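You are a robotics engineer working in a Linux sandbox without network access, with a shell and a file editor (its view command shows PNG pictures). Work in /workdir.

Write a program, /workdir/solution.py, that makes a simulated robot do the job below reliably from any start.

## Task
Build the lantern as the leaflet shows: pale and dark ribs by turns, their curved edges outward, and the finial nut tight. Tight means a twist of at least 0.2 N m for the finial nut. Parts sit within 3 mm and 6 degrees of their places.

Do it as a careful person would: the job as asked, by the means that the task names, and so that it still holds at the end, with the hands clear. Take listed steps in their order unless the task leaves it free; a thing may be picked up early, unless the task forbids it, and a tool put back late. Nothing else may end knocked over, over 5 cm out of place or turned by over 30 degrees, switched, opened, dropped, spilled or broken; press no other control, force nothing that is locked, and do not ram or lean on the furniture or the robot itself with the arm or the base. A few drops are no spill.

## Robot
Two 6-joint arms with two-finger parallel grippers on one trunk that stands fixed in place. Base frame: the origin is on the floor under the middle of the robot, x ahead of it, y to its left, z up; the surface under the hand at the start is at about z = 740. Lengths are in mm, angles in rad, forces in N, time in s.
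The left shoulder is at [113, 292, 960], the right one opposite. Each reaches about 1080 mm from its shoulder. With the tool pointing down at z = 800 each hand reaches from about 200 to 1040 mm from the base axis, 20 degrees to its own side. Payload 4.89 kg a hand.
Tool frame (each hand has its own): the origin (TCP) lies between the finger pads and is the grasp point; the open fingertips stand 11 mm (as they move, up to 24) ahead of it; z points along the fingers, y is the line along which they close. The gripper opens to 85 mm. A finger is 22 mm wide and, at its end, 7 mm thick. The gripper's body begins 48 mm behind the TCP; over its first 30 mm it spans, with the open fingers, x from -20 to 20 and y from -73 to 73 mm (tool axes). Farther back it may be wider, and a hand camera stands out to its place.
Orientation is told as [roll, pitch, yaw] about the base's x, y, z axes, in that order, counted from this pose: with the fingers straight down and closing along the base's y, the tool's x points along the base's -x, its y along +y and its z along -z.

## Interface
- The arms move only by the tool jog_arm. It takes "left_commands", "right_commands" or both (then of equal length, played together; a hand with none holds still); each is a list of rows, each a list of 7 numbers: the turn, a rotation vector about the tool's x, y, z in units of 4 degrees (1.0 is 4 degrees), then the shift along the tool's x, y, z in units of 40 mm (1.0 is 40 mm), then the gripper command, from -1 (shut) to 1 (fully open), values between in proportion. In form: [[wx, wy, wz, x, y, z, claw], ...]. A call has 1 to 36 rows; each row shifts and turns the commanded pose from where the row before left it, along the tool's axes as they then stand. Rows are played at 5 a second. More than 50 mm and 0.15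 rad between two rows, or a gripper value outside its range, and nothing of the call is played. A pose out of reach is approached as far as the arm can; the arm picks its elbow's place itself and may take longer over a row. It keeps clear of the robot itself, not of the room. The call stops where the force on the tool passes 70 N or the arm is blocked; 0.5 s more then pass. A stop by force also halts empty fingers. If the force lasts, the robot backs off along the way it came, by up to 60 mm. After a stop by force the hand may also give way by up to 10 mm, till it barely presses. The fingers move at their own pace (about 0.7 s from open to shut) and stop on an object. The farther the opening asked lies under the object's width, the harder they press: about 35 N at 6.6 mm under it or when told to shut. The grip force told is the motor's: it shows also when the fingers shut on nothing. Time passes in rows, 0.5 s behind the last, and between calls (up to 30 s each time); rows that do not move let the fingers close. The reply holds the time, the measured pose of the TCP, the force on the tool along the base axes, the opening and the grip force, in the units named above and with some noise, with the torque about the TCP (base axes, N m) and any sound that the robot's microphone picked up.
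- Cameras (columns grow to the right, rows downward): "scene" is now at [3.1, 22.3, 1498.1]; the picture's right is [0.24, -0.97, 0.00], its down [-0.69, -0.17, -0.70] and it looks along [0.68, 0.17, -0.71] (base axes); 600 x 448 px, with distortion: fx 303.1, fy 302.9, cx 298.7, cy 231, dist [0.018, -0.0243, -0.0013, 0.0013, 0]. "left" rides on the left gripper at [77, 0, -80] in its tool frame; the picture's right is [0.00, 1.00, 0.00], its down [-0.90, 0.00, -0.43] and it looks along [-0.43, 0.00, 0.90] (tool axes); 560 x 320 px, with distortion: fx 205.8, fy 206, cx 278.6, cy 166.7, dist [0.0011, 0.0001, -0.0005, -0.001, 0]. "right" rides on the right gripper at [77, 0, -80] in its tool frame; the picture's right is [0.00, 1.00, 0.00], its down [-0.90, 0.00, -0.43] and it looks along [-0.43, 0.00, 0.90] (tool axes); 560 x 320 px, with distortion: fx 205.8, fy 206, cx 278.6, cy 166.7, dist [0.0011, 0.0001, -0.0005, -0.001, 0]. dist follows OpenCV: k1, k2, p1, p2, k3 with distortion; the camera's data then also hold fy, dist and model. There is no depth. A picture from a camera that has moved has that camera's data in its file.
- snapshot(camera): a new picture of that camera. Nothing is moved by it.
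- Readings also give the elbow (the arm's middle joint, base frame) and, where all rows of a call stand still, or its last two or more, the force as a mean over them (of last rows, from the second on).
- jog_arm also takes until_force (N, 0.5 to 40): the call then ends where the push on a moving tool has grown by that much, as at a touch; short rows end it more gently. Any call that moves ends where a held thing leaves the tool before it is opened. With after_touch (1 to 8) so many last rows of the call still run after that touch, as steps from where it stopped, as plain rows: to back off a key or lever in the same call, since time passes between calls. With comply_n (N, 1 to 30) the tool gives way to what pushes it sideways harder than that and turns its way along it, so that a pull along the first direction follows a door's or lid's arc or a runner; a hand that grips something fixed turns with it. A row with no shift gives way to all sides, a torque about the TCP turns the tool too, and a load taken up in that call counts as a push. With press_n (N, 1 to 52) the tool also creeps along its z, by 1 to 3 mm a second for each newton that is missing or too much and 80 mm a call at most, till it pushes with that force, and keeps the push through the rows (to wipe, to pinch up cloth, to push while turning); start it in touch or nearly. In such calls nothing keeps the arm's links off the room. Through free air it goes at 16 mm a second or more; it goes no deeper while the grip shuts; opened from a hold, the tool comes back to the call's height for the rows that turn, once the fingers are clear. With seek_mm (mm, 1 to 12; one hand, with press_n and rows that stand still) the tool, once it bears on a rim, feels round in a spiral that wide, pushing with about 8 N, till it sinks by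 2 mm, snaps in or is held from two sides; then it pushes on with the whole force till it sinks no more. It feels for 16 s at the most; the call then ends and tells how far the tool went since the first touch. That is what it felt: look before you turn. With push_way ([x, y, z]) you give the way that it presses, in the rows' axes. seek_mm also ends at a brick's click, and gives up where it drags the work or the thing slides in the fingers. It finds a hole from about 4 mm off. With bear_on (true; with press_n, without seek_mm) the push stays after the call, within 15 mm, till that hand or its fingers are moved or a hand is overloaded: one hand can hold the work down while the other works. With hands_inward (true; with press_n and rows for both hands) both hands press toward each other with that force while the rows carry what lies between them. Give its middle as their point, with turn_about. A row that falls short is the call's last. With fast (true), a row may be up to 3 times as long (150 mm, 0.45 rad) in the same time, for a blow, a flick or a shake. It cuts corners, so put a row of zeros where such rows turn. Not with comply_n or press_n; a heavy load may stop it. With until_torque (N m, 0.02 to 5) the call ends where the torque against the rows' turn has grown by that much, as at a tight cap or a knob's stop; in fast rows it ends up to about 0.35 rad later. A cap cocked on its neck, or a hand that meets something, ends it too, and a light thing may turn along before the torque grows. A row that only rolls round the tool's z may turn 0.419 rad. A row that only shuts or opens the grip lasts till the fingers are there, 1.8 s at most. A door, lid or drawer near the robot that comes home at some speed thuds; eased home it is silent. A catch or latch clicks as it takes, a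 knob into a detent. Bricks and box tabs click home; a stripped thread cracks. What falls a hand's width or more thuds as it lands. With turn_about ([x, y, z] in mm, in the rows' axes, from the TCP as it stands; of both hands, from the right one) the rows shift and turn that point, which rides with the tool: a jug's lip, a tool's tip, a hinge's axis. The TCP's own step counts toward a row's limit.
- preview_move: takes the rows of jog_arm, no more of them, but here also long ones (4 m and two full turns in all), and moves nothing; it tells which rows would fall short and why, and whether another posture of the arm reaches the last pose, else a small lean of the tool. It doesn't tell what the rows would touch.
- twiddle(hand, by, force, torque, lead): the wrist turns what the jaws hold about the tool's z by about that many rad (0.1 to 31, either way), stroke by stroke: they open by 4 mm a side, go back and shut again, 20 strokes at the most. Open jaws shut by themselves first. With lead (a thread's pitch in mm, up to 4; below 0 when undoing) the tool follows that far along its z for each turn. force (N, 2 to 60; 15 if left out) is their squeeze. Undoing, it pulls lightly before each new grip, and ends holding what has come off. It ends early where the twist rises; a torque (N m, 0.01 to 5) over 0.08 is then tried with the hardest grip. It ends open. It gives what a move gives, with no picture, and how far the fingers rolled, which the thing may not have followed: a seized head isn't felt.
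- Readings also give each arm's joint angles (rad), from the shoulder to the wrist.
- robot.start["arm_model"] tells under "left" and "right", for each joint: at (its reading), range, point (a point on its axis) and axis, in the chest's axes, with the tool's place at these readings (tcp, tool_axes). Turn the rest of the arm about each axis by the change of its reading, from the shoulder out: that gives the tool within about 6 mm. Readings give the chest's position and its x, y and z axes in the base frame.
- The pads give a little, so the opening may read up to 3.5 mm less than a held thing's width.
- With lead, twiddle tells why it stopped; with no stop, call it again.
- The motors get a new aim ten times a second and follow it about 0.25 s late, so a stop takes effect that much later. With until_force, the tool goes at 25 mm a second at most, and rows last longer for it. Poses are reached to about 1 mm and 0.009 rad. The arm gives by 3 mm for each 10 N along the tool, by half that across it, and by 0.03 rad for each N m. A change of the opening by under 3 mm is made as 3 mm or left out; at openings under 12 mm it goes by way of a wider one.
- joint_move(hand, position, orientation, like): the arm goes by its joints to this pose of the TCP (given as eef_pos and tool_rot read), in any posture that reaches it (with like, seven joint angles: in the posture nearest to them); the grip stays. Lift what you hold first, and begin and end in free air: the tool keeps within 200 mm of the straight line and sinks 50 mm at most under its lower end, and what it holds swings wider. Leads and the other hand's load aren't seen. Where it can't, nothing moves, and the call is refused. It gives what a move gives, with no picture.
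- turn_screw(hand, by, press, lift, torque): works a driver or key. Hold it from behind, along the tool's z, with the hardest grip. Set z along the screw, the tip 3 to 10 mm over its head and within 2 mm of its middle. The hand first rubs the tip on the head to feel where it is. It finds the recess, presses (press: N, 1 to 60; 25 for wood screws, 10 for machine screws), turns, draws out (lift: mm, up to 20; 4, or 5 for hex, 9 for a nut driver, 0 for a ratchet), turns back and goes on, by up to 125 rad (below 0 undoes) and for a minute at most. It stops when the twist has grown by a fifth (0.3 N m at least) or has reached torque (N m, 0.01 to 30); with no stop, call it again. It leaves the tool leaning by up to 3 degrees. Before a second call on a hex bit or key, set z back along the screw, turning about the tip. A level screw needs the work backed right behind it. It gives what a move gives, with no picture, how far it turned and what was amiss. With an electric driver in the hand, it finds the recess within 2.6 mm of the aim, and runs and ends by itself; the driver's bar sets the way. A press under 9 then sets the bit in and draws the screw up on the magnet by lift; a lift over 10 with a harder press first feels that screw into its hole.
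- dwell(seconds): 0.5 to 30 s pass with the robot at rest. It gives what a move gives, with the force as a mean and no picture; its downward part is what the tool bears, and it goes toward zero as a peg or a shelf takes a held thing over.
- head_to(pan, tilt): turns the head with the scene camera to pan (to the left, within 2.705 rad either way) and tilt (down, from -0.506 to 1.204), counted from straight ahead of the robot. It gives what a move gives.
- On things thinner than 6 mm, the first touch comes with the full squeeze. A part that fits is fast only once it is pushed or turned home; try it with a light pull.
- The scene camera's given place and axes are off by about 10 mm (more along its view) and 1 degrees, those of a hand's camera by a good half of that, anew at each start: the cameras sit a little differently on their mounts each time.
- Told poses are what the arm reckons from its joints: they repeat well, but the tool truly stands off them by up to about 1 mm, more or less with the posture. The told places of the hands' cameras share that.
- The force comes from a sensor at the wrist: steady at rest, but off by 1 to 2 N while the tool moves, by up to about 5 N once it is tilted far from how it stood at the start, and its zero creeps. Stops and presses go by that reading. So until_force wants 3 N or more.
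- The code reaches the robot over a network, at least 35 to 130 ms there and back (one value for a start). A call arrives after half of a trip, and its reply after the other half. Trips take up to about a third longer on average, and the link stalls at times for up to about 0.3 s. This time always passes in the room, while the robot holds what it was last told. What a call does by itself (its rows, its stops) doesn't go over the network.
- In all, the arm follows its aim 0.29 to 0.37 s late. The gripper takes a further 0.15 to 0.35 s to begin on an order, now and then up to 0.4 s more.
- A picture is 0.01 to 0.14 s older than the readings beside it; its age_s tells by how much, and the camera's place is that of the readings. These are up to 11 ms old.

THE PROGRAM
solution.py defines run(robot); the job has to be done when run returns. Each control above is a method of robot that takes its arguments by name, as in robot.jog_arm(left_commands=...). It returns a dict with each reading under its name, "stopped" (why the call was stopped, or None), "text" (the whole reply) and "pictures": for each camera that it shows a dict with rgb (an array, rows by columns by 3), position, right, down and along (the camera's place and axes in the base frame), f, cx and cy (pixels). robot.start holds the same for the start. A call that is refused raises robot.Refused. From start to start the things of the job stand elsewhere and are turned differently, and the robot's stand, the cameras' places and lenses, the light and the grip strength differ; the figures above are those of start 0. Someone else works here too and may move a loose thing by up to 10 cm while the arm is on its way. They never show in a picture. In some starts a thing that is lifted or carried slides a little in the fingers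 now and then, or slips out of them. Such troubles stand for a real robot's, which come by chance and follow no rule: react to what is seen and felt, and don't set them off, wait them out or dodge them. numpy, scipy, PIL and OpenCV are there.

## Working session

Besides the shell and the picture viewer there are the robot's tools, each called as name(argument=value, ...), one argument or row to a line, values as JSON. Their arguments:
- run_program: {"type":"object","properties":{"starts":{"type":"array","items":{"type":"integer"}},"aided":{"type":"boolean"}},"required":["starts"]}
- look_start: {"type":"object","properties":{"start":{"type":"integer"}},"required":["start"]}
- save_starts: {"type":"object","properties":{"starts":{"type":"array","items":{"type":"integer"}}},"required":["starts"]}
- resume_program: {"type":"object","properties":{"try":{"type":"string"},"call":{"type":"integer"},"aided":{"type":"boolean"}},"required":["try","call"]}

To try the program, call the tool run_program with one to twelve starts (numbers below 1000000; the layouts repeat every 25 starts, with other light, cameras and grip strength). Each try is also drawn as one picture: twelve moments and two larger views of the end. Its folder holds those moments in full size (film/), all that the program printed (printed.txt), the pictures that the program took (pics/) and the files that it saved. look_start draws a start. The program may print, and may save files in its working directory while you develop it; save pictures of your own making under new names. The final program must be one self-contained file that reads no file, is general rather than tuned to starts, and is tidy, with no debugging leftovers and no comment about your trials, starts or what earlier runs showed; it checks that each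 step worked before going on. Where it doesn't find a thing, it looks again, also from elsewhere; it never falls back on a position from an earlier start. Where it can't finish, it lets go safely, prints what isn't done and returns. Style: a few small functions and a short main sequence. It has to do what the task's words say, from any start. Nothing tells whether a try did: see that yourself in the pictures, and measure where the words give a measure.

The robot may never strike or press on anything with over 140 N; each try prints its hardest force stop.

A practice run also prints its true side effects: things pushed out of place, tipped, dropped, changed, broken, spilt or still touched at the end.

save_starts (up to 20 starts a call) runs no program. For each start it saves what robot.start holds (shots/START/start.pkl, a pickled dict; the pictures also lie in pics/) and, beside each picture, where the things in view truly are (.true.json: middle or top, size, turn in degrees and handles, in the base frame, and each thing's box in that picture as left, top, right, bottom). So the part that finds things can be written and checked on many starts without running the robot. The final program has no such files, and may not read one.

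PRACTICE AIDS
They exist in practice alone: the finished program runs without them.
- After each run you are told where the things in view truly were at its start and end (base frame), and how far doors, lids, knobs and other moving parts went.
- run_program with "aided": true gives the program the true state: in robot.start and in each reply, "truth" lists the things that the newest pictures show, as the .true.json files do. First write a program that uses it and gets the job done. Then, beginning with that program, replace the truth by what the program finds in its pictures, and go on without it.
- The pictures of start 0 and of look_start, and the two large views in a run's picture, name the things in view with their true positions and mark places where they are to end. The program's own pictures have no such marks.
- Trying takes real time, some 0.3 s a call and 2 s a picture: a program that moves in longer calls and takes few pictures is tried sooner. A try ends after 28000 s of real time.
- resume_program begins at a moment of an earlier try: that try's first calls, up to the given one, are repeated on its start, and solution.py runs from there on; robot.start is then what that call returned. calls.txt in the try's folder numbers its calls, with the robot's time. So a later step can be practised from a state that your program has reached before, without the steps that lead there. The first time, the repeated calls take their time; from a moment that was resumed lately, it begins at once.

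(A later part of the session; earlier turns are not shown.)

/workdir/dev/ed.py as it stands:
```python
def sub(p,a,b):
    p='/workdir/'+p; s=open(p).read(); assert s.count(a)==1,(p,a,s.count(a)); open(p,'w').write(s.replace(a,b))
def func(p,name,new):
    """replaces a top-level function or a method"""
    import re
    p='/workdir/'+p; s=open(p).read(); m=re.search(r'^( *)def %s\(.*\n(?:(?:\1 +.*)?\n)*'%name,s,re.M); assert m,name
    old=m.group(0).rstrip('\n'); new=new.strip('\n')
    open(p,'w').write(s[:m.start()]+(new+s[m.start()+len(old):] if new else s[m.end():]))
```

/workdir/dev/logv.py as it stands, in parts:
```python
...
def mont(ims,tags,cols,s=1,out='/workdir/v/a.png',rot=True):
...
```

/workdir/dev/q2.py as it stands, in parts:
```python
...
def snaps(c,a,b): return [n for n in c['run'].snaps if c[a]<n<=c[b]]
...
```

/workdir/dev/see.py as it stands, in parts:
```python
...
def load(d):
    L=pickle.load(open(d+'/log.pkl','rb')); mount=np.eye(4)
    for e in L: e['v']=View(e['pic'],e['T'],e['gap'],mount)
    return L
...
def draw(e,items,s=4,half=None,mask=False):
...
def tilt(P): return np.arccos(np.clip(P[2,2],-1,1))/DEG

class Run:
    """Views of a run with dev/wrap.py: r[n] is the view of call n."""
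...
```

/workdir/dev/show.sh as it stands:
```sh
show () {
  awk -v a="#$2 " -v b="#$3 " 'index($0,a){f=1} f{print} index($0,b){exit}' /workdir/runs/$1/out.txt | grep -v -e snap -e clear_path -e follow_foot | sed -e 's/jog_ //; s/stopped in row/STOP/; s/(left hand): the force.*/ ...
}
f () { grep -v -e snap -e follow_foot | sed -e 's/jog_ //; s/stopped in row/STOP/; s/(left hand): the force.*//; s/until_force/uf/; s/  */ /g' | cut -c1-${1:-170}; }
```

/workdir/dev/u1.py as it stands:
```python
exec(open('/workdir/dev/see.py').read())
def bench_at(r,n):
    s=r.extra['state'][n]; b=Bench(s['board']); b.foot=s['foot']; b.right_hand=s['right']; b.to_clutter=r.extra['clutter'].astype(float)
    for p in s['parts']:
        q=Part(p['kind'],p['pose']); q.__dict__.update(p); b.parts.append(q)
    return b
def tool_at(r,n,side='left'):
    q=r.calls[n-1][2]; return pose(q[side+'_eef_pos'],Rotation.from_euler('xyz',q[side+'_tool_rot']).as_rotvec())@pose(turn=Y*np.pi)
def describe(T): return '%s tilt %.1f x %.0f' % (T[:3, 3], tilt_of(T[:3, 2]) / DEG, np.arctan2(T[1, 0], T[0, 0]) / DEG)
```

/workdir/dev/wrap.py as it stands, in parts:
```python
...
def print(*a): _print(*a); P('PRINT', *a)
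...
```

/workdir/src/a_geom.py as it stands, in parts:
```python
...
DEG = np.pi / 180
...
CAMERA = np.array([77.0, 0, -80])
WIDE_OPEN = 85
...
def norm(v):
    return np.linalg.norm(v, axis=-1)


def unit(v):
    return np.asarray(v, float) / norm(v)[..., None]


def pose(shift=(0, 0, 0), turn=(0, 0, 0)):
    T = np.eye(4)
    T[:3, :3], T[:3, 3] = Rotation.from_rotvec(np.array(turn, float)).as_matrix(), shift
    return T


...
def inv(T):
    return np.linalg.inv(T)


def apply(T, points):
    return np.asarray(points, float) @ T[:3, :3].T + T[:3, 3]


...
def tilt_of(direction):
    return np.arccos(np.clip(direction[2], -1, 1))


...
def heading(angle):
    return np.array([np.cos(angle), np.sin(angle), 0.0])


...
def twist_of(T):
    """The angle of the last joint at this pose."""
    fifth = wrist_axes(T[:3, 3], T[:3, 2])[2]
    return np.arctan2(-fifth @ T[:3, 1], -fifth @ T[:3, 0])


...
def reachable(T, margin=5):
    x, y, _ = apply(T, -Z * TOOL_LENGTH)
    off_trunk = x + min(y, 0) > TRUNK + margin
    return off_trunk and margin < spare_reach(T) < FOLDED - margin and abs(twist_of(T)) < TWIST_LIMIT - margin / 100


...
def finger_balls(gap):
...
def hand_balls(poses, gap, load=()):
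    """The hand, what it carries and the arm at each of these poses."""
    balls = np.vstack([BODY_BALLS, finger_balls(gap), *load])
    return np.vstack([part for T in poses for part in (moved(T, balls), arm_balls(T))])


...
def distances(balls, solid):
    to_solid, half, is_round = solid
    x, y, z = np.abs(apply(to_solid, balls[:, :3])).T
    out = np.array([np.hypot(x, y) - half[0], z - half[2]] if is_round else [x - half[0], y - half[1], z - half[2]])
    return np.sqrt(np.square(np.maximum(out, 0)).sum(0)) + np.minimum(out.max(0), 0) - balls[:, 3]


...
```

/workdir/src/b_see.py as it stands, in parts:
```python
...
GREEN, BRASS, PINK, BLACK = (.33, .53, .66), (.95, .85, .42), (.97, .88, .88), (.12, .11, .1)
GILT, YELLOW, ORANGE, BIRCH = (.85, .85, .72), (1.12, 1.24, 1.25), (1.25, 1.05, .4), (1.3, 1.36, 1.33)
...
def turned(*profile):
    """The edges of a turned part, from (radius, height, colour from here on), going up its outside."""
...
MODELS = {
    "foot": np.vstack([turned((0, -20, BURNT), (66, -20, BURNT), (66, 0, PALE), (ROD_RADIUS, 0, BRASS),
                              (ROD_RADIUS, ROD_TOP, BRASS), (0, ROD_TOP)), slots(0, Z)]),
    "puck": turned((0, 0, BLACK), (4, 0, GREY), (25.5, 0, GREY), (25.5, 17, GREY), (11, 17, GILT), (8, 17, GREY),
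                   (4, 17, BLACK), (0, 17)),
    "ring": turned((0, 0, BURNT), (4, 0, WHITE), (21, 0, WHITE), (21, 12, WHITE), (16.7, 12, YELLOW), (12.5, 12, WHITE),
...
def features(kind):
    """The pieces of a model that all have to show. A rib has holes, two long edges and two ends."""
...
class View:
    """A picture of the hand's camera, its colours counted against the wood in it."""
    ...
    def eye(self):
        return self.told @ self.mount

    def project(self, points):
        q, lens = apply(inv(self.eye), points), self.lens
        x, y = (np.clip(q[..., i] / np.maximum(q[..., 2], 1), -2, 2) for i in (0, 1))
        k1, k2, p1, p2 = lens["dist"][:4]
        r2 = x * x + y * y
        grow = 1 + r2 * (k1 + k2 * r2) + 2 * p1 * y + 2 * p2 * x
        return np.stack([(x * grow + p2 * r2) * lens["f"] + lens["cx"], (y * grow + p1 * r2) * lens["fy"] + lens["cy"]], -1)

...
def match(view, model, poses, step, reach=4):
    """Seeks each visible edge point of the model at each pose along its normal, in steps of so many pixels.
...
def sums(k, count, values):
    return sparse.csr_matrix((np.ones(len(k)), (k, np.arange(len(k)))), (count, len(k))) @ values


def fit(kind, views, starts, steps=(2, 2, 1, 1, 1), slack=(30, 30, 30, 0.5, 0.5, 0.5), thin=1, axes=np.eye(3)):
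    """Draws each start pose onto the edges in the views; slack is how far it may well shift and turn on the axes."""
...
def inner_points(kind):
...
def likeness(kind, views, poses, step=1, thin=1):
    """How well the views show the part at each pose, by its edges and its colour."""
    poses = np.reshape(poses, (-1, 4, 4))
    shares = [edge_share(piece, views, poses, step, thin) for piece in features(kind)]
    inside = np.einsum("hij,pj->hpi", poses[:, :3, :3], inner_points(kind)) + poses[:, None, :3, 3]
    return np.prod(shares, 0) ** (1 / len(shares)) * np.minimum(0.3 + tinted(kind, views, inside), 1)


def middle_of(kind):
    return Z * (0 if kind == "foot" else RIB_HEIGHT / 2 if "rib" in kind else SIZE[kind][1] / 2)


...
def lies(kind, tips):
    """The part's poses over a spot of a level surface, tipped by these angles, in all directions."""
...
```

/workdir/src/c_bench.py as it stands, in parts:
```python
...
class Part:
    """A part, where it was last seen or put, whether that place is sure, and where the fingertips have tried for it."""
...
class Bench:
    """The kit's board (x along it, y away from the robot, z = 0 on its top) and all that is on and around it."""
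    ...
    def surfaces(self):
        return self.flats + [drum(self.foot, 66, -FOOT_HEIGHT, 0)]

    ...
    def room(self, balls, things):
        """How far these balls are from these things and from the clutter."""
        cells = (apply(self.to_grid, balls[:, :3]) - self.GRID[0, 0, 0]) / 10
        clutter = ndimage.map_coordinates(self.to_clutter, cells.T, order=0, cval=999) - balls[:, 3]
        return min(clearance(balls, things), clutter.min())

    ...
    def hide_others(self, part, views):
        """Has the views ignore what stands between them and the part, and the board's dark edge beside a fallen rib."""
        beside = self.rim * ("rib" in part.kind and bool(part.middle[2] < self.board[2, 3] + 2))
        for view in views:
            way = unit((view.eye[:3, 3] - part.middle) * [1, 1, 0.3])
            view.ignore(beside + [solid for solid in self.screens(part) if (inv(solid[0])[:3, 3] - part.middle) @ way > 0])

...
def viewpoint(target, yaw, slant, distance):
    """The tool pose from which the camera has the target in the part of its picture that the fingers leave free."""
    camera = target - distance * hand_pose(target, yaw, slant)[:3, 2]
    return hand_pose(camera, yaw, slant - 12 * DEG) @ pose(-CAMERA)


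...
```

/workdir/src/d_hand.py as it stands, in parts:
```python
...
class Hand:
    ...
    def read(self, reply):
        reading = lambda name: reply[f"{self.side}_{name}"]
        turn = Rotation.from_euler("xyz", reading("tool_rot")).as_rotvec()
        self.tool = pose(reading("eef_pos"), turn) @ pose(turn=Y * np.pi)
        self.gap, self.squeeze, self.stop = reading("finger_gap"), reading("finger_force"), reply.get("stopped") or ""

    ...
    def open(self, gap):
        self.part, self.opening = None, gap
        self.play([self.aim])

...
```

```bash
cd /workdir; . dev/show.sh; show 021_start353 150 199 170 | head -70; python3 - <<'EOF'
import pickle
L=pickle.load(open('/workdir/runs/021_start355/log.pkl','rb'))
import collections
for i,(n,k,q) in enumerate(L[1]):
    if 'seek_mm' in k: print(i+1,[l for l in q['text'].split('\n') if not l.startswith(('t:', 'left_', 'right_', 'chest', 'head', 'left joints allow', 'right joints allow', 'taken'))])
EOF
```

```text
 #150 t=332 l 12 [737.1 186.9 953.1] F [ 0.9 0. -1.2] gap 19.9 
 recognise (0.2s) pale rib 0.51 [677.7 290. 761.4] tilt 0.0 x -177 ERR [-0.8 -0.2 0.4] true tilt 0 yaw -179.0
mount pale rib
 plan_seating (0.1s) lean 0 width 6 open 26 at [587.5 70.4 872.5] tilt 180.0 x -135
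take pale rib
 #152 t=336 l 16 [586.6 70. 932.7] F [ 0.2 -0.1 0.6] gap 19.9 
 #153 t=337 l 1 [586.6 70. 932.8] F [-0.1 -0.1 0.3] gap 25.9 
 shift_of (0.0s) pale rib 0.5 edges 0.70 ERR [ 1. -0.1 0.1] true tilt 0 yaw -135.0
 #155 t=340 l 8 {'uf': 8} [587.1 70.1 872.5] F [-0.2 0.1 1.1] gap 25.9 
 #156 t=342 l 1 [586.9 70.2 872.4] F [-0.3 0.4 1.4] gap 6.0 
 #157 t=344 l 4 {'uf': 20} [586.5 70. 917.1] F [ 0.2 -1.1 0.2] gap 6.0 
put
 #158 t=348 l 12 [727.5 238.8 923.2] F [-0.2 -1.1 1.1] gap 6.0 
lower
 #159 t=350 l 6 {'uf': 6} [727.4 238.9 900.6] F [ 0.3 -0.7 0.6] gap 6.0 
 #160 t=351 l 1 [728.3 239.8 900.6] F [ 0.2 -1. 1.4] gap 6.0 
 #161 t=354 l 6 {'uf': 6} [728.5 239.5 882.5] F [ 0.3 -0.4 1.6] gap 6.0 STOP 6 
 #162 t=355 l 1 [728.5 239.5 882.5] F [ 0.6 -0.5 1.2] gap 19.9 
 #163 t=358 l 4 {'uf': 15} [728.3 239.5 942.1] F [ 0. -0.2 -0.1] gap 19.9 
find pale rib
 #164 t=362 l 14 [624.8 181.3 952.9] F [-1. -0.2 -0.2] gap 19.9 
 #166 t=364 l 10 [715.6 240.1 989.4] F [-0.5 -0.9 0.6] gap 19.9 
 recognise (0.1s) pale rib 0.49 [728.6 239.9 760.6] tilt 0.0 x -94 ERR [-0.6 0.4 -0.4] true tilt 0 yaw -90.0
mount dark rib
 plan_seating (0.1s) lean 0 width 6 open 26 at [947. 432.2 872.5] tilt 180.0 x -135
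take dark rib
 #168 t=368 l 9 [947. 432.4 932.9] F [-0.7 -0.1 0. ] gap 19.9 
 #169 t=369 l 1 [947.1 432.4 932.8] F [-0.1 -0.4 0.5] gap 25.9 
 shift_of (0.0s) dark rib 0.7 edges 0.63 ERR [-0.6 0.7 0.1] true tilt 0 yaw 45.0
 #171 t=372 l 8 {'uf': 8} [946.7 432.5 873. ] F [ 0.3 -0.8 0.7] gap 25.9 
 #172 t=373 l 1 [946.9 432.5 873.1] F [ 0.7 -0.3 0.3] gap 6.0 
 #173 t=376 l 4 {'uf': 20} [946.6 432.5 917.4] F [0.4 0. 0.2] gap 6.0 
put
 #174 t=380 l 7 [762.8 325.5 924.1] F [ 0.2 -0.3 0.6] gap 6.0 
lower
 #175 t=382 l 6 {'uf': 6} [762.7 325.5 901.5] F [-0.1 0.2 0.1] gap 6.0 
 #176 t=382 l 1 [762.8 325.6 901.6] F [-0.2 0. 0.3] gap 6.0 
 #177 t=384 l 6 {'uf': 6} [763.6 325.6 883. ] F [ 0.4 -0.1 1.9] gap 6.0 STOP 6 
 #178 t=386 l 1 [763.6 325.6 883. ] F [ 0.1 -0.2 0.8] gap 19.9 
 #179 t=389 l 5 {'uf': 15} [763.2 325.2 942.6] F [ 0. -0.3 0.2] gap 19.9 
find dark rib
 #180 t=393 l 18 [774.2 319.3 989.3] F [ 0.3 0.1 -0.7] gap 19.9 
 #182 t=401 l 34 [757.1 336.1 989. ] F [ 0.6 -0.5 1. ] gap 19.9 
 recognise (0.1s) dark rib 0.49 [763.1 325.2 761.5] tilt 0.0 x 45 ERR [-0.4 -0.3 0.5] true tilt 0 yaw 45.0
mount dark rib
 plan_seating (0.1s) lean 0 width 6 open 26 at [911.5 467.4 872.5] tilt 180.0 x -135
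take dark rib
 #184 t=406 l 17 [911. 466.6 932.5] F [ 0.5 -0.6 0.4] gap 19.9 
 #185 t=407 l 1 [911. 466.6 932.4] F [ 0.5 -0.7 0.7] gap 25.9 
 shift_of (0.0s) dark rib 1.0 edges 0.56 ERR [-1. 0.9 0.1] true tilt 0 yaw 45.0
 #187 t=410 l 8 {'uf': 8} [911.3 466.7 872.1] F [ 0.3 -0.4 0.7] gap 25.9 
 #188 t=412 l 1 [911.4 466.7 872.2] F [ 0.6 -0.2 1.1] gap 6.0 
 #189 t=414 l 4 {'uf': 20} [911.3 466.4 916.4] F [ 0.5 -0.5 0.5] gap 6.0 
put
 #190 t=419 l 21 [763. 254.5 922.7] F [ 0. -0.5 0.3] gap 6.0 
lower
 #191 t=421 l 6 {'uf': 6} [762.9 254.7 899.7] F [ 0.8 -0.4 0. ] gap 6.0 
 #192 t=422 l 1 [762.9 255.6 899.4] F [ 0.2 -0.4 0.1] gap 6.0 
 #193 t=424 l 6 {'uf': 6} [763. 255.4 882.2] F [0.9 0.1 1. ] gap 6.0 STOP 6 
 #194 t=426 l 1 [762.9 255.4 882.1] F [0.5 0.1 0.8] gap 19.9 
 #195 t=429 l 4 {'uf': 15} [763.1 255.2 942.4] F [ 0.4 0.1 -0.4] gap 19.9 
find dark rib
 #196 t=433 l 18 [774. 260.7 989.2] F [0.9 0.4 0.2] gap 19.9 
 #198 t=436 l 10 [821.9 356.6 952.9] F [0.1 0.7 0.2] gap 19.9 
271 ['the left tool went since the first touch: [1.0, -0.2, -12.3]', 'stopped in row 3 (left hand): it sank and bears again, or is held from two sides; the commanded pose is now the measured one']
287 ['the left tool went since the first touch: [-2.6, -0.4, -0.4]']
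321 ['the left tool went since the first touch: [0.5, 0.8, -0.7]']
341 ['the left tool went since the first touch: [1.8, -1.9, -0.9]']
360 ['the left tool went since the first touch: [2.0, -0.2, -0.7]']
394 ['the left tool went since the first touch: [-1.6, -1.4, -1.4]']
```

```bash
cd /workdir; . dev/show.sh; grep -n -e "^lower" -A6 runs/021_start355/out.txt | f 130 | grep -e "uf': 6" -e press -e lower | head -70
```

```text
75:lower
76- #36 t=75 l 6 {'uf': 6} [756.4 325.8 956.4] F [0.9 2.3 2.9] gap 50.7 
77- #37 t=83 l 36 {'uf': 6} [756.9 325.8 816.2] F [ 2.1 -0.7 3.1] gap 50.7 
78- #38 t=85 l 5 {'uf': 6} [756.9 325.9 800.3] F [0.1 0.7 3.1] gap 50.7 STOP 5 
115:lower
116- #57 t=120 l 6 {'uf': 6} [766.6 326.8 962.6] F [-0.7 -2.7 -1.5] gap 41.6 
117- #58 t=128 l 36 {'uf': 6} [766.1 326.3 823.4] F [-0.3 -3.4 -0.5] gap 41.6 STOP 36 
154:lower
155- #77 t=165 l 5 {'uf': 6} [ 759.2 327. 1027.7] F [0.4 2.1 1.7] gap 58.7 
160- #82 t=176 l 36 {'uf': 6} [759.1 327. 885.5] F [0.9 1.4 1.5] gap 58.7 
521:lower
522- #265 t=550 l 6 {'uf': 6} [713.9 325.3 898.3] F [-0.8 -0.4 -0.1] gap 6.1 
527- #270 t=555 l 6 {'uf': 6} [714.5 326.3 894.5] F [-0.4 -0.5 0.2] gap 6.1 STOP 4 
554:lower
555- #285 t=587 l 6 {'uf': 6} [813.9 325.4 900.6] F [-0.7 0.2 -0.4] gap 6.1 
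556- #286 t=588 l 6 {'uf': 6} [814. 325.2 894.7] F [-0.9 -1. -0.5] gap 6.1 STOP 4 
557- #287 t=606 l 3 {'press_n': 8} [811.2 325. 881.6] F [7.7 0.9 7.8] gap 6.1 the left tool went since the first touch: [-2.6, -0.
585:lower
586- #303 t=637 l 6 {'uf': 6} [764.8 275.9 899. ] F [-0.3 -0.3 0.1] gap 6.1 
587- #304 t=639 l 6 {'uf': 6} [764.9 275.9 880.8] F [ 0.4 -0.3 0.6] gap 6.1 STOP 6 
613:lower
614- #318 t=673 l 6 {'uf': 6} [763.8 376.1 898.9] F [0.3 0.4 0.2] gap 6.1 
616- #320 t=676 l 6 {'uf': 6} [763.4 375.2 893.2] F [ 0.2 -0.6 -1.1] gap 6.1 STOP 5 
617- #321 t=694 l 3 {'press_n': 8} [764.2 376.2 880.2] F [-1.5 -3.1 7.3] gap 6.1 the left tool went since the first touch: [0.5, 0
646:lower
647- #338 t=726 l 6 {'uf': 6} [798.3 359.4 900.6] F [ 0.4 -0.1 0.2] gap 6.1 
649- #340 t=728 l 6 {'uf': 6} [797.8 358.5 894.7] F [-0.2 0.8 -0.7] gap 6.1 STOP 4 
650- #341 t=746 l 3 {'press_n': 8} [799.3 356.3 881.8] F [-1. 8.3 7.4] gap 6.1 the left tool went since the first touch: [1.8, -1.
678:lower
679- #357 t=784 l 6 {'uf': 6} [797.9 291.1 900.8] F [-0.5 -1.1 -0.2] gap 6.1 
681- #359 t=786 l 6 {'uf': 6} [799.4 291.2 884.8] F [-0.2 -0.3 1.1] gap 6.1 STOP 6 
682- #360 t=804 l 3 {'press_n': 8} [800.7 290.9 884.2] F [-1.5 -1.7 7. ] gap 6.1 the left tool went since the first touch: [2.0, -
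710:lower
711- #376 t=836 l 6 {'uf': 6} [728.1 290.5 899. ] F [-0.1 0.2 -0.5] gap 6.1 
713- #378 t=840 l 6 {'uf': 6} [729.2 290.7 881.4] F [-0.6 -0.6 1.3] gap 6.1 STOP 6 
739:lower
740- #392 t=872 l 6 {'uf': 6} [728.9 361.6 912.2] F [1.1 0.5 0.6] gap 6.1 STOP 6 
741- #393 t=874 l 9 {'uf': 6} [728.8 361.6 912.2] F [0.6 0.5 0.7] gap 6.1 STOP 3 
742- #394 t=891 l 3 {'press_n': 8} [727.2 360. 910.9] F [-0.8 0.3 7.6] gap 6.1 the left tool went since the first touch: [-1.6, -1
```

```bash
cd /workdir/dev; cat > w2.py <<'EOF'
exec(open('/workdir/dev/u1.py').read())
C=pickle.load(open('nuts.pkl','rb'))
def crop(c,s=6,half=100):
    v=View(*c['view'],c['mount']); px=v.project(np.array(c['t']['centre'],float))
    return cv2.getRectSubPix(cv2.resize(v.lens['rgb'],None,fx=s,fy=s,interpolation=cv2.INTER_CUBIC),(2*half,2*half),tuple(map(float,s*(px+.5))))
if __name__=='__main__':
    want=[('342',337),('342',339),('342',342),('342',361),('342',363),('342',380),('342',649),('342',651),('342',654),('343',521),('343',523),('343',526),('343',538),('343',540),('343',543),('343',581),('343',583),('343',586),('350',349),('350',351),('350',380),('350',382),('350',412),('350',414),('354',327),('354',329),('354',332),('351',311),('351',313),('351',316)]
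    sel=[next(c for c in C if c['run']=='021_start'+a and c['n']==n) for a,n in want]
    mont([crop(c,6,90) for c in sel],['%s %d t%d'%(c['run'][-3:],c['n'],c['t']['tilt']) for c in sel],6)
EOF
python3 w2.py
```

```text
(no output)
```

View /workdir/v/a.png

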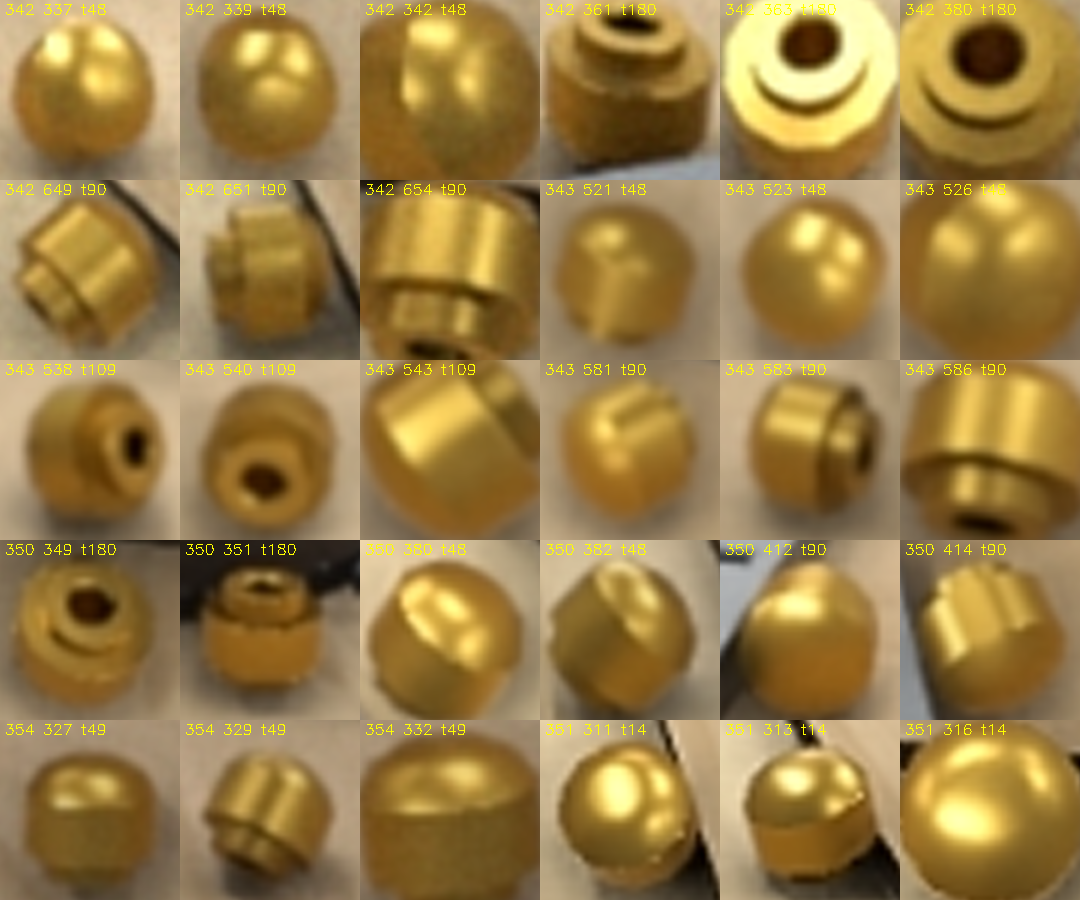

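```bash
cd /workdir/dev; cat > w3.py <<'EOF'
exec(open('/workdir/dev/u1.py').read())
import collections
C=pickle.load(open('nuts.pkl','rb'))
G=collections.defaultdict(list)
for c in C:
    if c['t']['centre'][2]<800: G[(c['run'],tuple(np.round(np.array(c['t']['centre'])/3)*3),c['t']['tilt'])].append(c)
def pairs():
    for k,g in G.items():
        for a,b in zip(g,g[1:]):
            if b['n']==a['n']+2 and min(a['dist'],b['dist'])>230:
                ta=np.array(a['t']['centre']); ok=True
                for c in (a,b):
                    v=View(*c['view'],c['mount']); px=v.project(ta); ok&=abs(px[0]-280)<40
                if ok: yield a,b; break
def setup(cs):
    s=cs[-1]['state']; b=Bench(s['board']); b.foot=s['foot']; b.right_hand=s['right']
    for p in s['parts']:
        q=Part(p['kind'],p['pose']); q.__dict__.update(p); b.parts.append(q)
    part=next(p for p in b.parts if p.kind=='nut'); part.pose=pose(np.array(cs[0]['t']['centre'])-[0,0,12])
    return b,part,[View(*c['view'],c['mount']) for c in cs]
PAIRS=list(pairs())
pickle.dump(PAIRS,open('nutpairs.pkl','wb'))
print(len(PAIRS),collections.Counter(a['t']['tilt'] for a,b in PAIRS))
EOF
python3 w3.py; cat > w4.py <<'EOF'
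exec(open('/workdir/dev/u1.py').read())
PAIRS=pickle.load(open('/workdir/dev/nutpairs.pkl','rb'))
def setup(cs):
    s=cs[-1]['state']; b=Bench(s['board']); b.foot=s['foot']; b.right_hand=s['right']
    for p in s['parts']:
        q=Part(p['kind'],p['pose']); q.__dict__.update(p); b.parts.append(q)
    part=next(p for p in b.parts if p.kind=='nut'); part.pose=pose(np.array(cs[0]['t']['centre'])-[0,0,12])
    return b,part,[View(*c['view'],c['mount']) for c in cs]
def nut(rc=8,rh=13.2,dome=((13.2,17.5),(11,20.4),(6.8,23),(2.7,24)),col=BRASS,low=ORANGE):
    return turned((0,0,BLACK),(4,0,col),(rc,0,low),(rc,6,col),(rh,6,low),*[(r,z,col) for r,z in dome],(0,24))
def rest(b,cs,tilt):
    c=np.array(cs[0]['t']['centre'],float)
    return np.array([pose(c,heading(a)*tilt*DEG)@pose(-middle_of('nut')) for a in np.arange(24 if tilt%180 else 1)*np.pi/12])
if __name__=='__main__':
    MODELS['nut']=nut(); features.cache_clear(); ims=[];tags=[]
    for cs in PAIRS:
        t=cs[0]['t']['tilt']
        if t==0 and len(ims)>30 or t==180 and sum('t180' in x for x in tags)>2: continue
        b,part,views=setup(cs); b.hide_others(part,views)
        P=fit('nut',views,rest(b,cs,t),(2,1,1,1),(3,3,3,1e-4,1e-4,.1)); s=likeness('nut',views,P); T=P[s.argmax()]
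        if t:
          for v in views: ims.append(draw(dict(v=v,pic=v.lens),[('nut',T)],7,90)); tags.append('%s t%d %.2f'%(cs[0]['run'][-3:],t,s.max()))
    mont(ims[:42],tags[:42],6)
EOF
python3 w4.py
```

```text
64 Counter({0: 32, 180: 15, 90: 10, 48: 3, 14: 2, 109: 1, 49: 1})
```

View /workdir/v/a.png

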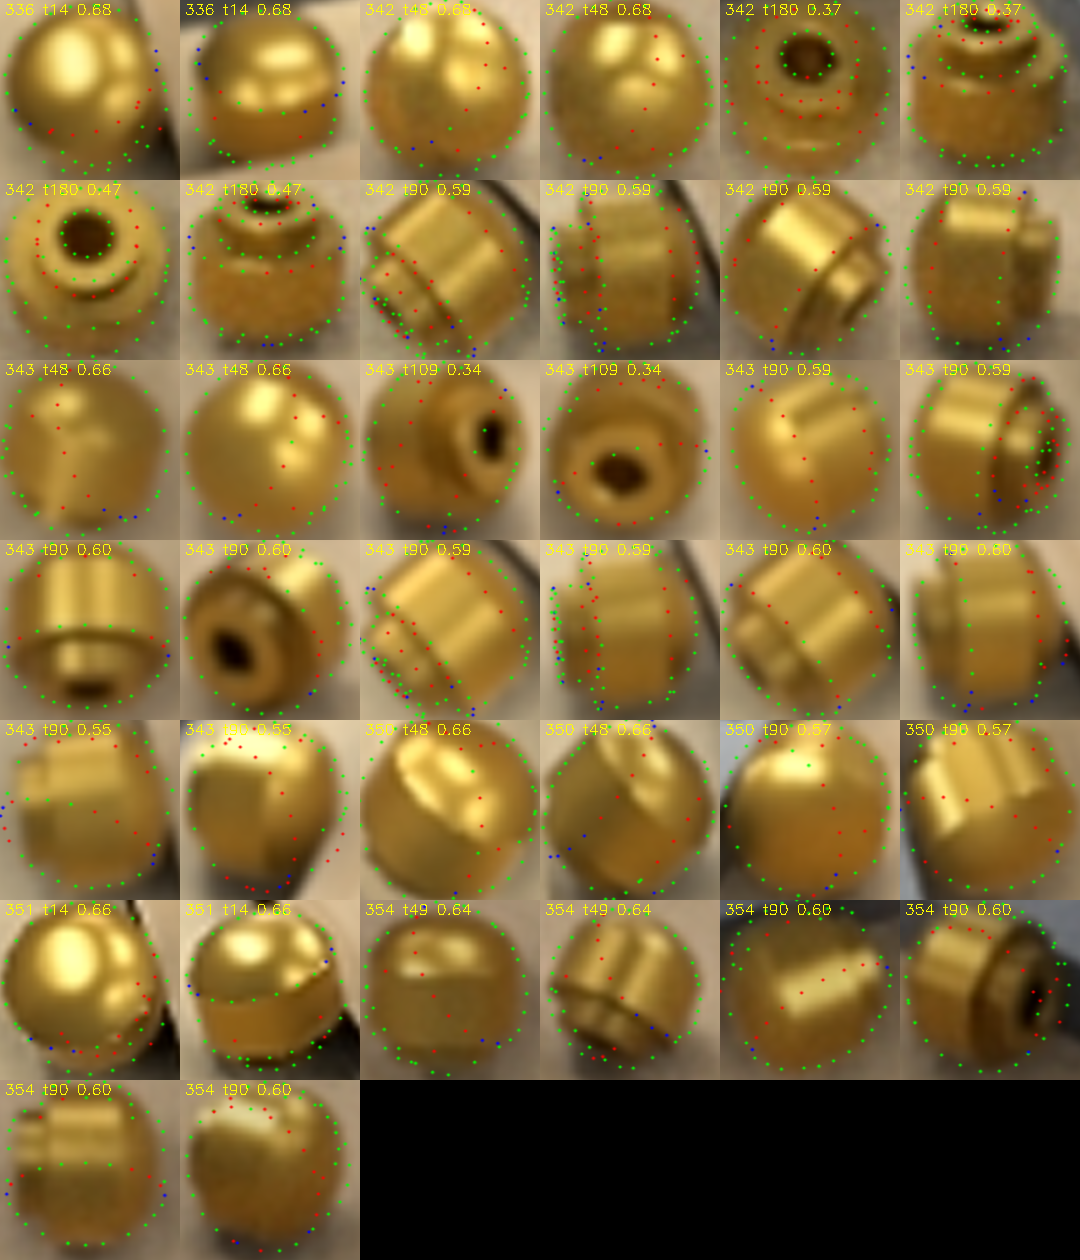

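```bash
cd /workdir/dev; cat > w5.py <<'EOF'
exec(open('/workdir/dev/w4.py').read().split("if __name__")[0])
def nut2(rc=8,rh=13.2,dome=((13.2,17.5),(11,20.4),(6.8,23),(2.7,24)),col=BRASS,low=ORANGE,rhole=4):
    M=turned((0,0,BLACK),(rhole,0,low),(rc,0,low),(rh,6,low),*[(r,z,col) for r,z in dome],(0,24))
    hole=(M[:,2]==0)&(norm(M[:,:2])<5); M[~hole,19]=1
    return M,hole
def sharp(model,views,P,w):
    k,_,_,off,wt,shown,due=map(np.concatenate,zip(*(match(v,model,P,1,2) for v in views)))
    return k,off,shown,due
def trial(M,hole,w=1.0,hw=1.0,verbose=False,slack=(3,3,3,.01,.01,.01)):
    MODELS['nut']=M; features.cache_clear(); out=[]
    turns=lies('nut',(0,48,90,109,180)); 
    turns=np.array([pose(turn=heading(a)*t*DEG)@pose(-middle_of('nut')) for t in (0,48,90,109,180) for a in np.arange(24 if t%180 else 1)*np.pi/12])
    for cs in PAIRS:
        b,part,views=setup(cs); b.hide_others(part,views); c=np.array(cs[0]['t']['centre'],float)
        P=fit('nut',views,pose(c)@turns,(2,1,1,1),slack)
        k,off,shown,due=sharp(M[~hole],views,P,w); s=sums(k,len(P),due*(shown>.1)/(1+(off/w)**2))/sums(k,len(P),due)
        k,off,shown,due=sharp(M[hole],views,P,w); h=sums(k,len(P),due*(shown-.35))/24 if len(k) else np.zeros(len(P))
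        tl=np.array([tilt(T) for T in P]); tot=s+hw*h; i=tot.argmax(); t=cs[0]['t']['tilt']; m=np.abs(tl-t)<15
        j=np.flatnonzero(m)[tot[m].argmax()]; o=np.flatnonzero(~m)[tot[~m].argmax()]
        out.append((t,tl[i],s[j],h[j],s[o],h[o],tl[o],tot[j]-tot[o],tot[j]-tot[0],*(apply(P[j],middle_of('nut'))-c)))
        if verbose: print(cs[0]['run'][-3:],cs[0]['n'],np.array(out[-1]))
    return np.array(out)
if __name__=='__main__':
    R=trial(*nut2(),verbose=True); print((R[:,7]>0).mean())
EOF
time python3 w5.py | sort -k3 -n | cut -c1-130
```

```text
0.625
302 305 [ 0.   89.98  0.81  0.    0.83  0.   89.98 -0.01  0.   -0.21 -0.23 -0.94]
302 321 [ 0.    0.02  0.89  0.    0.84  0.   89.95  0.05  0.    0.2   0.2  -1.39]
305 280 [ 0.    0.04  0.88  0.    0.83  0.   89.92  0.05  0.   -0.04 -0.79 -0.08]
305 309 [ 0.    0.02  0.94  0.    0.83  0.   47.99  0.1   0.   -0.52 -0.32 -0.18]
312 283 [ 0.    0.03  0.91  0.    0.81  0.   89.91  0.1   0.    0.02  0.33 -0.65]
313 276 [ 0.    0.02  0.87  0.    0.79  0.   48.01  0.07  0.   -0.15 -0.54 -0.64]
313 295 [ 0.    0.02  0.94  0.    0.83  0.   47.99  0.12  0.   -0.27 -0.45 -1.03]
323 406 [ 0.   89.99  0.84  0.    0.93  0.   89.99 -0.09  0.    0.88 -0.52 -1.38]
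324 199 [ 0.   89.98  0.69  0.    0.85  0.04 89.98 -0.2   0.   -0.24 -0.31 -1.4 ]
330 187 [ 0.   89.91  0.81  0.    0.84  0.02 89.91 -0.05  0.    0.73 -0.48 -1.27]
330 49 [ 0.   89.98  0.82  0.    0.78  0.03 89.98 -0.    0.    0.2   0.5   0.17]
331 409 [ 0.    0.02  0.86  0.    0.84  0.   47.99  0.02  0.   -0.22  0.51 -1.19]
331 425 [ 0.    0.02  0.87  0.    0.82  0.   89.93  0.05  0.   -0.43  0.13 -0.76]
334 387 [ 0.   90.03  0.78  0.    0.79  0.03 90.03 -0.04  0.   -0.5   0.68 -0.77]
334 404 [ 0.   89.95  0.8   0.    0.84  0.02 89.95 -0.07  0.   -0.42  0.31 -0.62]
336 445 [14.   48.04  0.67  0.    0.78  0.   48.04 -0.11  0.   -0.2   0.59 -1.49]
336 463 [ 0.   89.96  0.83  0.    0.83  0.01 89.96 -0.01  0.   -0.83  0.87 -1.69]
337 437 [ 0.    0.03  0.89  0.    0.81  0.02 90.01  0.06  0.    0.54  0.15 -0.86]
338 496 [ 0.   89.97  0.67  0.    0.7   0.   89.97 -0.03  0.   -0.25 -0.42 -2.15]
338 513 [ 0.   89.95  0.82  0.    0.82  0.   89.95 -0.    0.    0.13 -0.84 -2.16]
339 357 [ 0.    0.02  0.89  0.    0.88  0.   89.94  0.02  0.   -0.56  0.3  -0.84]
340 333 [ 0.    0.02  0.9   0.    0.83  0.   48.01  0.06  0.    0.42 -0.16 -0.39]
341 407 [ 0.    0.03  0.9   0.    0.83  0.   48.02  0.07  0.    0.39 -0.11  0.02]
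342 308 [ 0.   89.95  0.79  0.    0.82  0.   89.95 -0.02  0.   -0.28  0.67 -0.62]
342 337 [48.   89.93  0.82  0.    0.84  0.   89.93 -0.02  0.05 -0.    1.4  -0.51]
342 375 [180.   179.75   0.81   0.11   0.82   0.     0.02   0.1    0.1   -0.2    0.24  -0.49]
342 393 [180.   179.83   0.81   0.4    0.84   0.     0.03   0.37   0.37  -0.16  -0.2   -1.05]
342 494 [180.   179.79   0.8    0.33   0.81   0.02  90.01   0.3    0.32   0.04   0.25  -0.46]
342 589 [180.   179.81   0.84   0.32   0.83   0.     0.02   0.33   0.33   0.55   1.04  -0.47]
342 649 [ 90.   108.84   0.62   0.08   0.72   0.02 108.84  -0.03   0.17   0.75   0.39  -0.79]
342 689 [ 90.    89.89   0.83   0.02   0.76   0.05 108.96   0.04   0.31   1.12   0.72  -1.45]
343 490 [ 0.   90.01  0.79  0.    0.82  0.03 90.01 -0.06  0.    0.3  -0.08 -0.83]
343 521 [48.   89.93  0.82  0.    0.86 -0.   89.93 -0.04  0.15  0.7  -0.53 -0.3 ]
343 538 [109.   109.26   0.78   0.36   0.82   0.     0.03   0.32   0.32  -0.12  -0.42  -0.5 ]
343 581 [90.   47.88  0.76 -0.01  0.81  0.01 47.88 -0.06  0.13  0.73 -1.28  0.51]
343 630 [ 90.    90.12   0.8    0.23   0.83   0.   108.9    0.2    0.34   0.86  -0.29  -0.68]
343 647 [ 0.   90.01  0.81  0.    0.82  0.03 90.01 -0.04  0.    0.5  -0.26 -0.94]
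343 663 [180.   179.9    0.79   0.2    0.83   0.     0.01   0.16   0.16   0.08  -0.92   0.1 ]
343 682 [180.   179.89   0.88   0.21   0.86   0.     0.01   0.22   0.22   0.42  -1.29   0.54]
343 691 [180.   179.84   0.79   0.2    0.84   0.     0.02   0.15   0.15   1.38  -0.67  -1.22]
343 700 [ 90.   108.89   0.67   0.08   0.75   0.02 108.89  -0.02   0.24   0.94  -0.34  -1.12]
343 709 [ 90.   109.02   0.74   0.     0.71   0.05 109.02  -0.02   0.21  -0.05   0.21  -0.63]
343 727 [ 90.    90.03   0.71   0.04   0.61   0.04 108.98   0.1    0.31   0.29  -0.33   0.57]
347 345 [ 0.   90.    0.76  0.    0.83  0.04 90.   -0.1   0.   -0.69  0.38 -1.03]
348 77 [ 0.   89.97  0.83  0.    0.89  0.04 89.97 -0.1   0.    0.76 -0.52 -0.67]
350 349 [180.   179.77   0.73   0.12   0.81   0.    89.97   0.04   0.14  -1.19   0.98  -1.26]
350 362 [180.   179.77   0.87   0.43   0.87   0.     0.04   0.43   0.43  -0.3    1.49  -1.04]
350 371 [180.   179.78   0.86   0.33   0.83   0.     0.03   0.35   0.35  -1.3    1.    -0.38]
350 380 [48.   48.    0.86  0.    0.79  0.   90.01  0.07  0.18 -1.11  0.62 -0.63]
350 412 [90.   90.02  0.79  0.    0.72  0.   47.96  0.07  0.17  0.08  0.94 -2.51]
350 421 [180.   179.79   0.8    0.17   0.79   0.    48.01   0.18   0.18   0.15   0.11  -1.92]
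350 438 [180.   179.82   0.89   0.27   0.86   0.     0.01   0.3    0.3   -0.8    1.43  -0.32]
350 486 [180.   179.8    0.88   0.29   0.86   0.     0.02   0.31   0.31  -1.7    1.23  -0.32]
350 49 [ 0.    0.01  0.82  0.    0.79  0.   89.97  0.03  0.   -0.89 -0.08 -2.91]
350 533 [180.   179.78   0.86   0.34   0.85   0.     0.02   0.35   0.35  -0.81   1.33  -0.55]
350 582 [180.   179.8    0.87   0.28   0.85   0.     0.01   0.3    0.3   -0.94   0.95  -0.67]
351 311 [14.   89.98  0.71  0.    0.71  0.   89.98 -0.    0.    0.13  0.08 -1.14]
351 344 [ 0.    0.03  0.9   0.    0.83  0.   89.95  0.06  0.   -0.42  0.31 -0.73]
351 357 [ 0.    0.01  0.93  0.    0.84  0.   48.04  0.1   0.    0.95  0.15 -0.86]
351 400 [ 0.    0.01  0.88  0.    0.82  0.   89.94  0.06  0.    0.05  0.26 -1.21]
354 314 [ 0.   89.95  0.84  0.    0.85 -0.   89.95 -0.01  0.    0.    0.31 -0.88]
354 327 [ 49.    47.97   0.83   0.03   0.8   -0.03 108.93   0.09   0.26  -0.35  -0.    -1.23]
354 366 [ 90.    90.12   0.77   0.08   0.76   0.02 108.99   0.07   0.2   -0.74   0.61  -1.24]
354 395 [90.   90.02  0.78  0.02  0.72 -0.02 47.91  0.1   0.24 -0.41  0.46 -0.81]
real	0m4.053s
user	0m4.087s
sys	0m0.168s
```

```bash
cd /workdir; rm -rf src_v21; cp -r src src_v21; cd dev; cat > e1.py <<'EOF'
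from ed import *
func('src/c_bench.py','close_viewpoint','''
def hidden_share(points, eye, things):
    rays = points[:, None] + unit(eye - points)[:, None] * np.c_[12:200:6]
    balls = np.c_[rays.reshape(-1, 3), np.full(rays.size // 3, 3)]
    return (np.reshape([distances(balls, solid) for solid in things], (-1, *rays.shape[:2])) < 0).any((0, 2)).mean()


def close_viewpoint(bench, part, now, taken):
    """A free pose with a clear sight of the part, from another side than the camera's places so far, or None."""
    options, things, points = [], bench.things(part)[1:], apply(part.pose, inner_points(part.kind))
    for yaw in np.arange(24) * 15 * DEG:
        for slant, distance in ((25, 250), (40, 260), (50, 300), (62, 260), (12, 300), (30, 330)):
            T = viewpoint(part.middle, yaw, slant * DEG, distance)
            way = unit(apply(T, CAMERA) - part.middle)
            if reachable(T):
                alike = max([way @ unit(eye - part.middle) - 0.75 for eye in taken] + [0])
                hidden = hidden_share(points, apply(T, CAMERA), things)
                facing = abs(way @ part.pose[:3, 1]) * ("rib" in part.kind)
                options.append((abs(twist_of(T) - twist_of(now)) + 25 * alike + distance / 50 + 12 * hidden - 6 * facing, T))
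    for _, T in sorted(options, key=lambda option: option[0]):
        if bench.room(hand_balls([T], WIDE_OPEN, [finger_balls(0)]), bench.things() + bench.surfaces()) > 25:
            return T
    return None
''')
EOF
python3 e1.py; cat > w6.py <<'EOF'
exec(open('/workdir/dev/u1.py').read())
import re
for name in ('021_start353','021_start354'):
  r=Run(name); snaps=[]
  for l in open('/workdir/runs/%s/out.txt'%name):
    m=re.match(r' +#(\d+) snap',l)
    if m: snaps.append(int(m[1]))
    m=re.match(r' +recognise \S+ (\w+ rib) (\S+) \[(.*?)\] tilt (\S+) x (\S+)',l)
    if m and snaps[-1]<260:
        b=bench_at(r,snaps[-2]); part=min(b.parts,key=lambda p:norm(p.pose[:3,3]-np.array(m[3].split(),float))); now=tool_at(r,snaps[-2]-2); eyes=[]; row=[]
        pts=apply(part.pose,inner_points('rib'))
        def d(eye):
            w=inv(part.pose)[:3,:3]@unit(eye-part.middle); return '(az %4.0f sl %2.0f hid %.2f)'%(np.arctan2(w[1],w[0])/DEG,tilt_of(w)/DEG,hidden_share(pts,eye,b.things(part)[1:]))
        t0=time.time()
        for k in range(2):
            now=close_viewpoint(b,part,now,eyes); eyes.append(apply(now,CAMERA))
        print(m[1],m[5].rjust(5),m[2],'old',*[d(r[n].eye[:3,3]) for n in snaps[-2:]],'new',*map(d,eyes),'%.1fs'%(time.time()-t0))
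EOF
python3 w6.py
```

```text
pale rib     5 0.43 old (az  -90 sl 64 hid 0.00) (az  -60 sl 27 hid 0.00) new (az -105 sl 62 hid 0.00) (az  -60 sl 40 hid 0.00) 0.2s
pale rib    90 0.59 old (az  121 sl 63 hid 0.00) (az   61 sl 63 hid 0.00) new (az  105 sl 62 hid 0.00) (az   60 sl 62 hid 0.00) 0.2s
pale rib  -177 0.51 old (az   60 sl 63 hid 0.00) (az  119 sl 63 hid 0.00) new (az   74 sl 62 hid 0.00) (az  119 sl 62 hid 0.00) 0.2s
pale rib   -94 0.49 old (az  -60 sl 63 hid 0.00) (az  -89 sl 26 hid 0.00) new (az  -75 sl 62 hid 0.00) (az -120 sl 40 hid 0.00) 0.2s
dark rib    45 0.49 old (az  -74 sl 26 hid 0.00) (az   76 sl 26 hid 0.00) new (az   75 sl 62 hid 0.00) (az   45 sl 25 hid 0.00) 0.2s
dark rib   -52 0.37 old (az   76 sl 26 hid 0.00) (az  106 sl 63 hid 1.00) new (az  -75 sl 62 hid 0.00) (az  -45 sl 25 hid 0.00) 0.2s
dark rib   -45 0.09 old (az -104 sl 63 hid 0.00) (az  -74 sl 26 hid 0.00) new (az -105 sl 62 hid 0.00) (az  -60 sl 62 hid 0.00) 0.2sTraceback (most recent call last):
  File "/workdir/dev/w6.py", line 10, in <module>
    b=bench_at(r,snaps[-2]); part=min(b.parts,key=lambda p:norm(p.pose[:3,3]-np.array(m[3].split(),float))); now=tool_at(r,snaps[-2]-2); eyes=[]; row=[]
                                                                                                                 ~~~~~~~^^^^^^^^^^^^^^^
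  File "<string>", line 8, in tool_at
KeyError: 'left_eef_pos'
```

```bash
cd /workdir/dev; sed -i "s/for name in ('021_start353','021_start354')/for name in ('021_start354',)/; s/snaps\[-1\]<260/snaps[-1]<300/" w6.py; python3 w6.py
```

```text
pale rib     1 0.58 old (az -120 sl 61 hid 0.00) (az  -90 sl 24 hid 0.00) new (az -105 sl 62 hid 0.00) (az  -60 sl 40 hid 0.00) 0.2s
pale rib    91 0.53 old (az   90 sl 61 hid 0.00) (az   60 sl 24 hid 0.00) new (az  106 sl 62 hid 0.00) (az   60 sl 62 hid 0.00) 0.2s
pale rib  -179 0.54 old (az   60 sl 61 hid 0.00) (az  120 sl 61 hid 0.00) new (az   75 sl 62 hid 0.00) (az  120 sl 62 hid 0.00) 0.2s
pale rib   -94 0.56 old (az  -60 sl 62 hid 0.00) (az  -89 sl 25 hid 0.00) new (az  -75 sl 62 hid 0.00) (az -119 sl 40 hid 0.00) 0.2s
dark rib    45 0.50 old (az  -75 sl 24 hid 0.00) (az   75 sl 25 hid 0.00) new (az   75 sl 62 hid 0.00) (az   45 sl 25 hid 0.00) 0.2s
dark rib   -44 0.48 old (az  -76 sl 62 hid 0.00) (az  -45 sl 25 hid 0.00) new (az  -75 sl 62 hid 0.00) (az  -45 sl 25 hid 0.00) 0.2s
dark rib  -136 0.52 old (az  -44 sl 62 hid 0.00) (az  -75 sl 25 hid 0.00) new (az  -74 sl 62 hid 0.00) (az   61 sl 62 hid 0.00) 0.2sTraceback (most recent call last):
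  File "/workdir/dev/w6.py", line 10, in <module>
    b=bench_at(r,snaps[-2]); part=min(b.parts,key=lambda p:norm(p.pose[:3,3]-np.array(m[3].split(),float))); now=tool_at(r,snaps[-2]-2); eyes=[]; row=[]
                                                                                                                 ~~~~~~~^^^^^^^^^^^^^^^
  File "<string>", line 8, in tool_at
KeyError: 'left_eef_pos'
```

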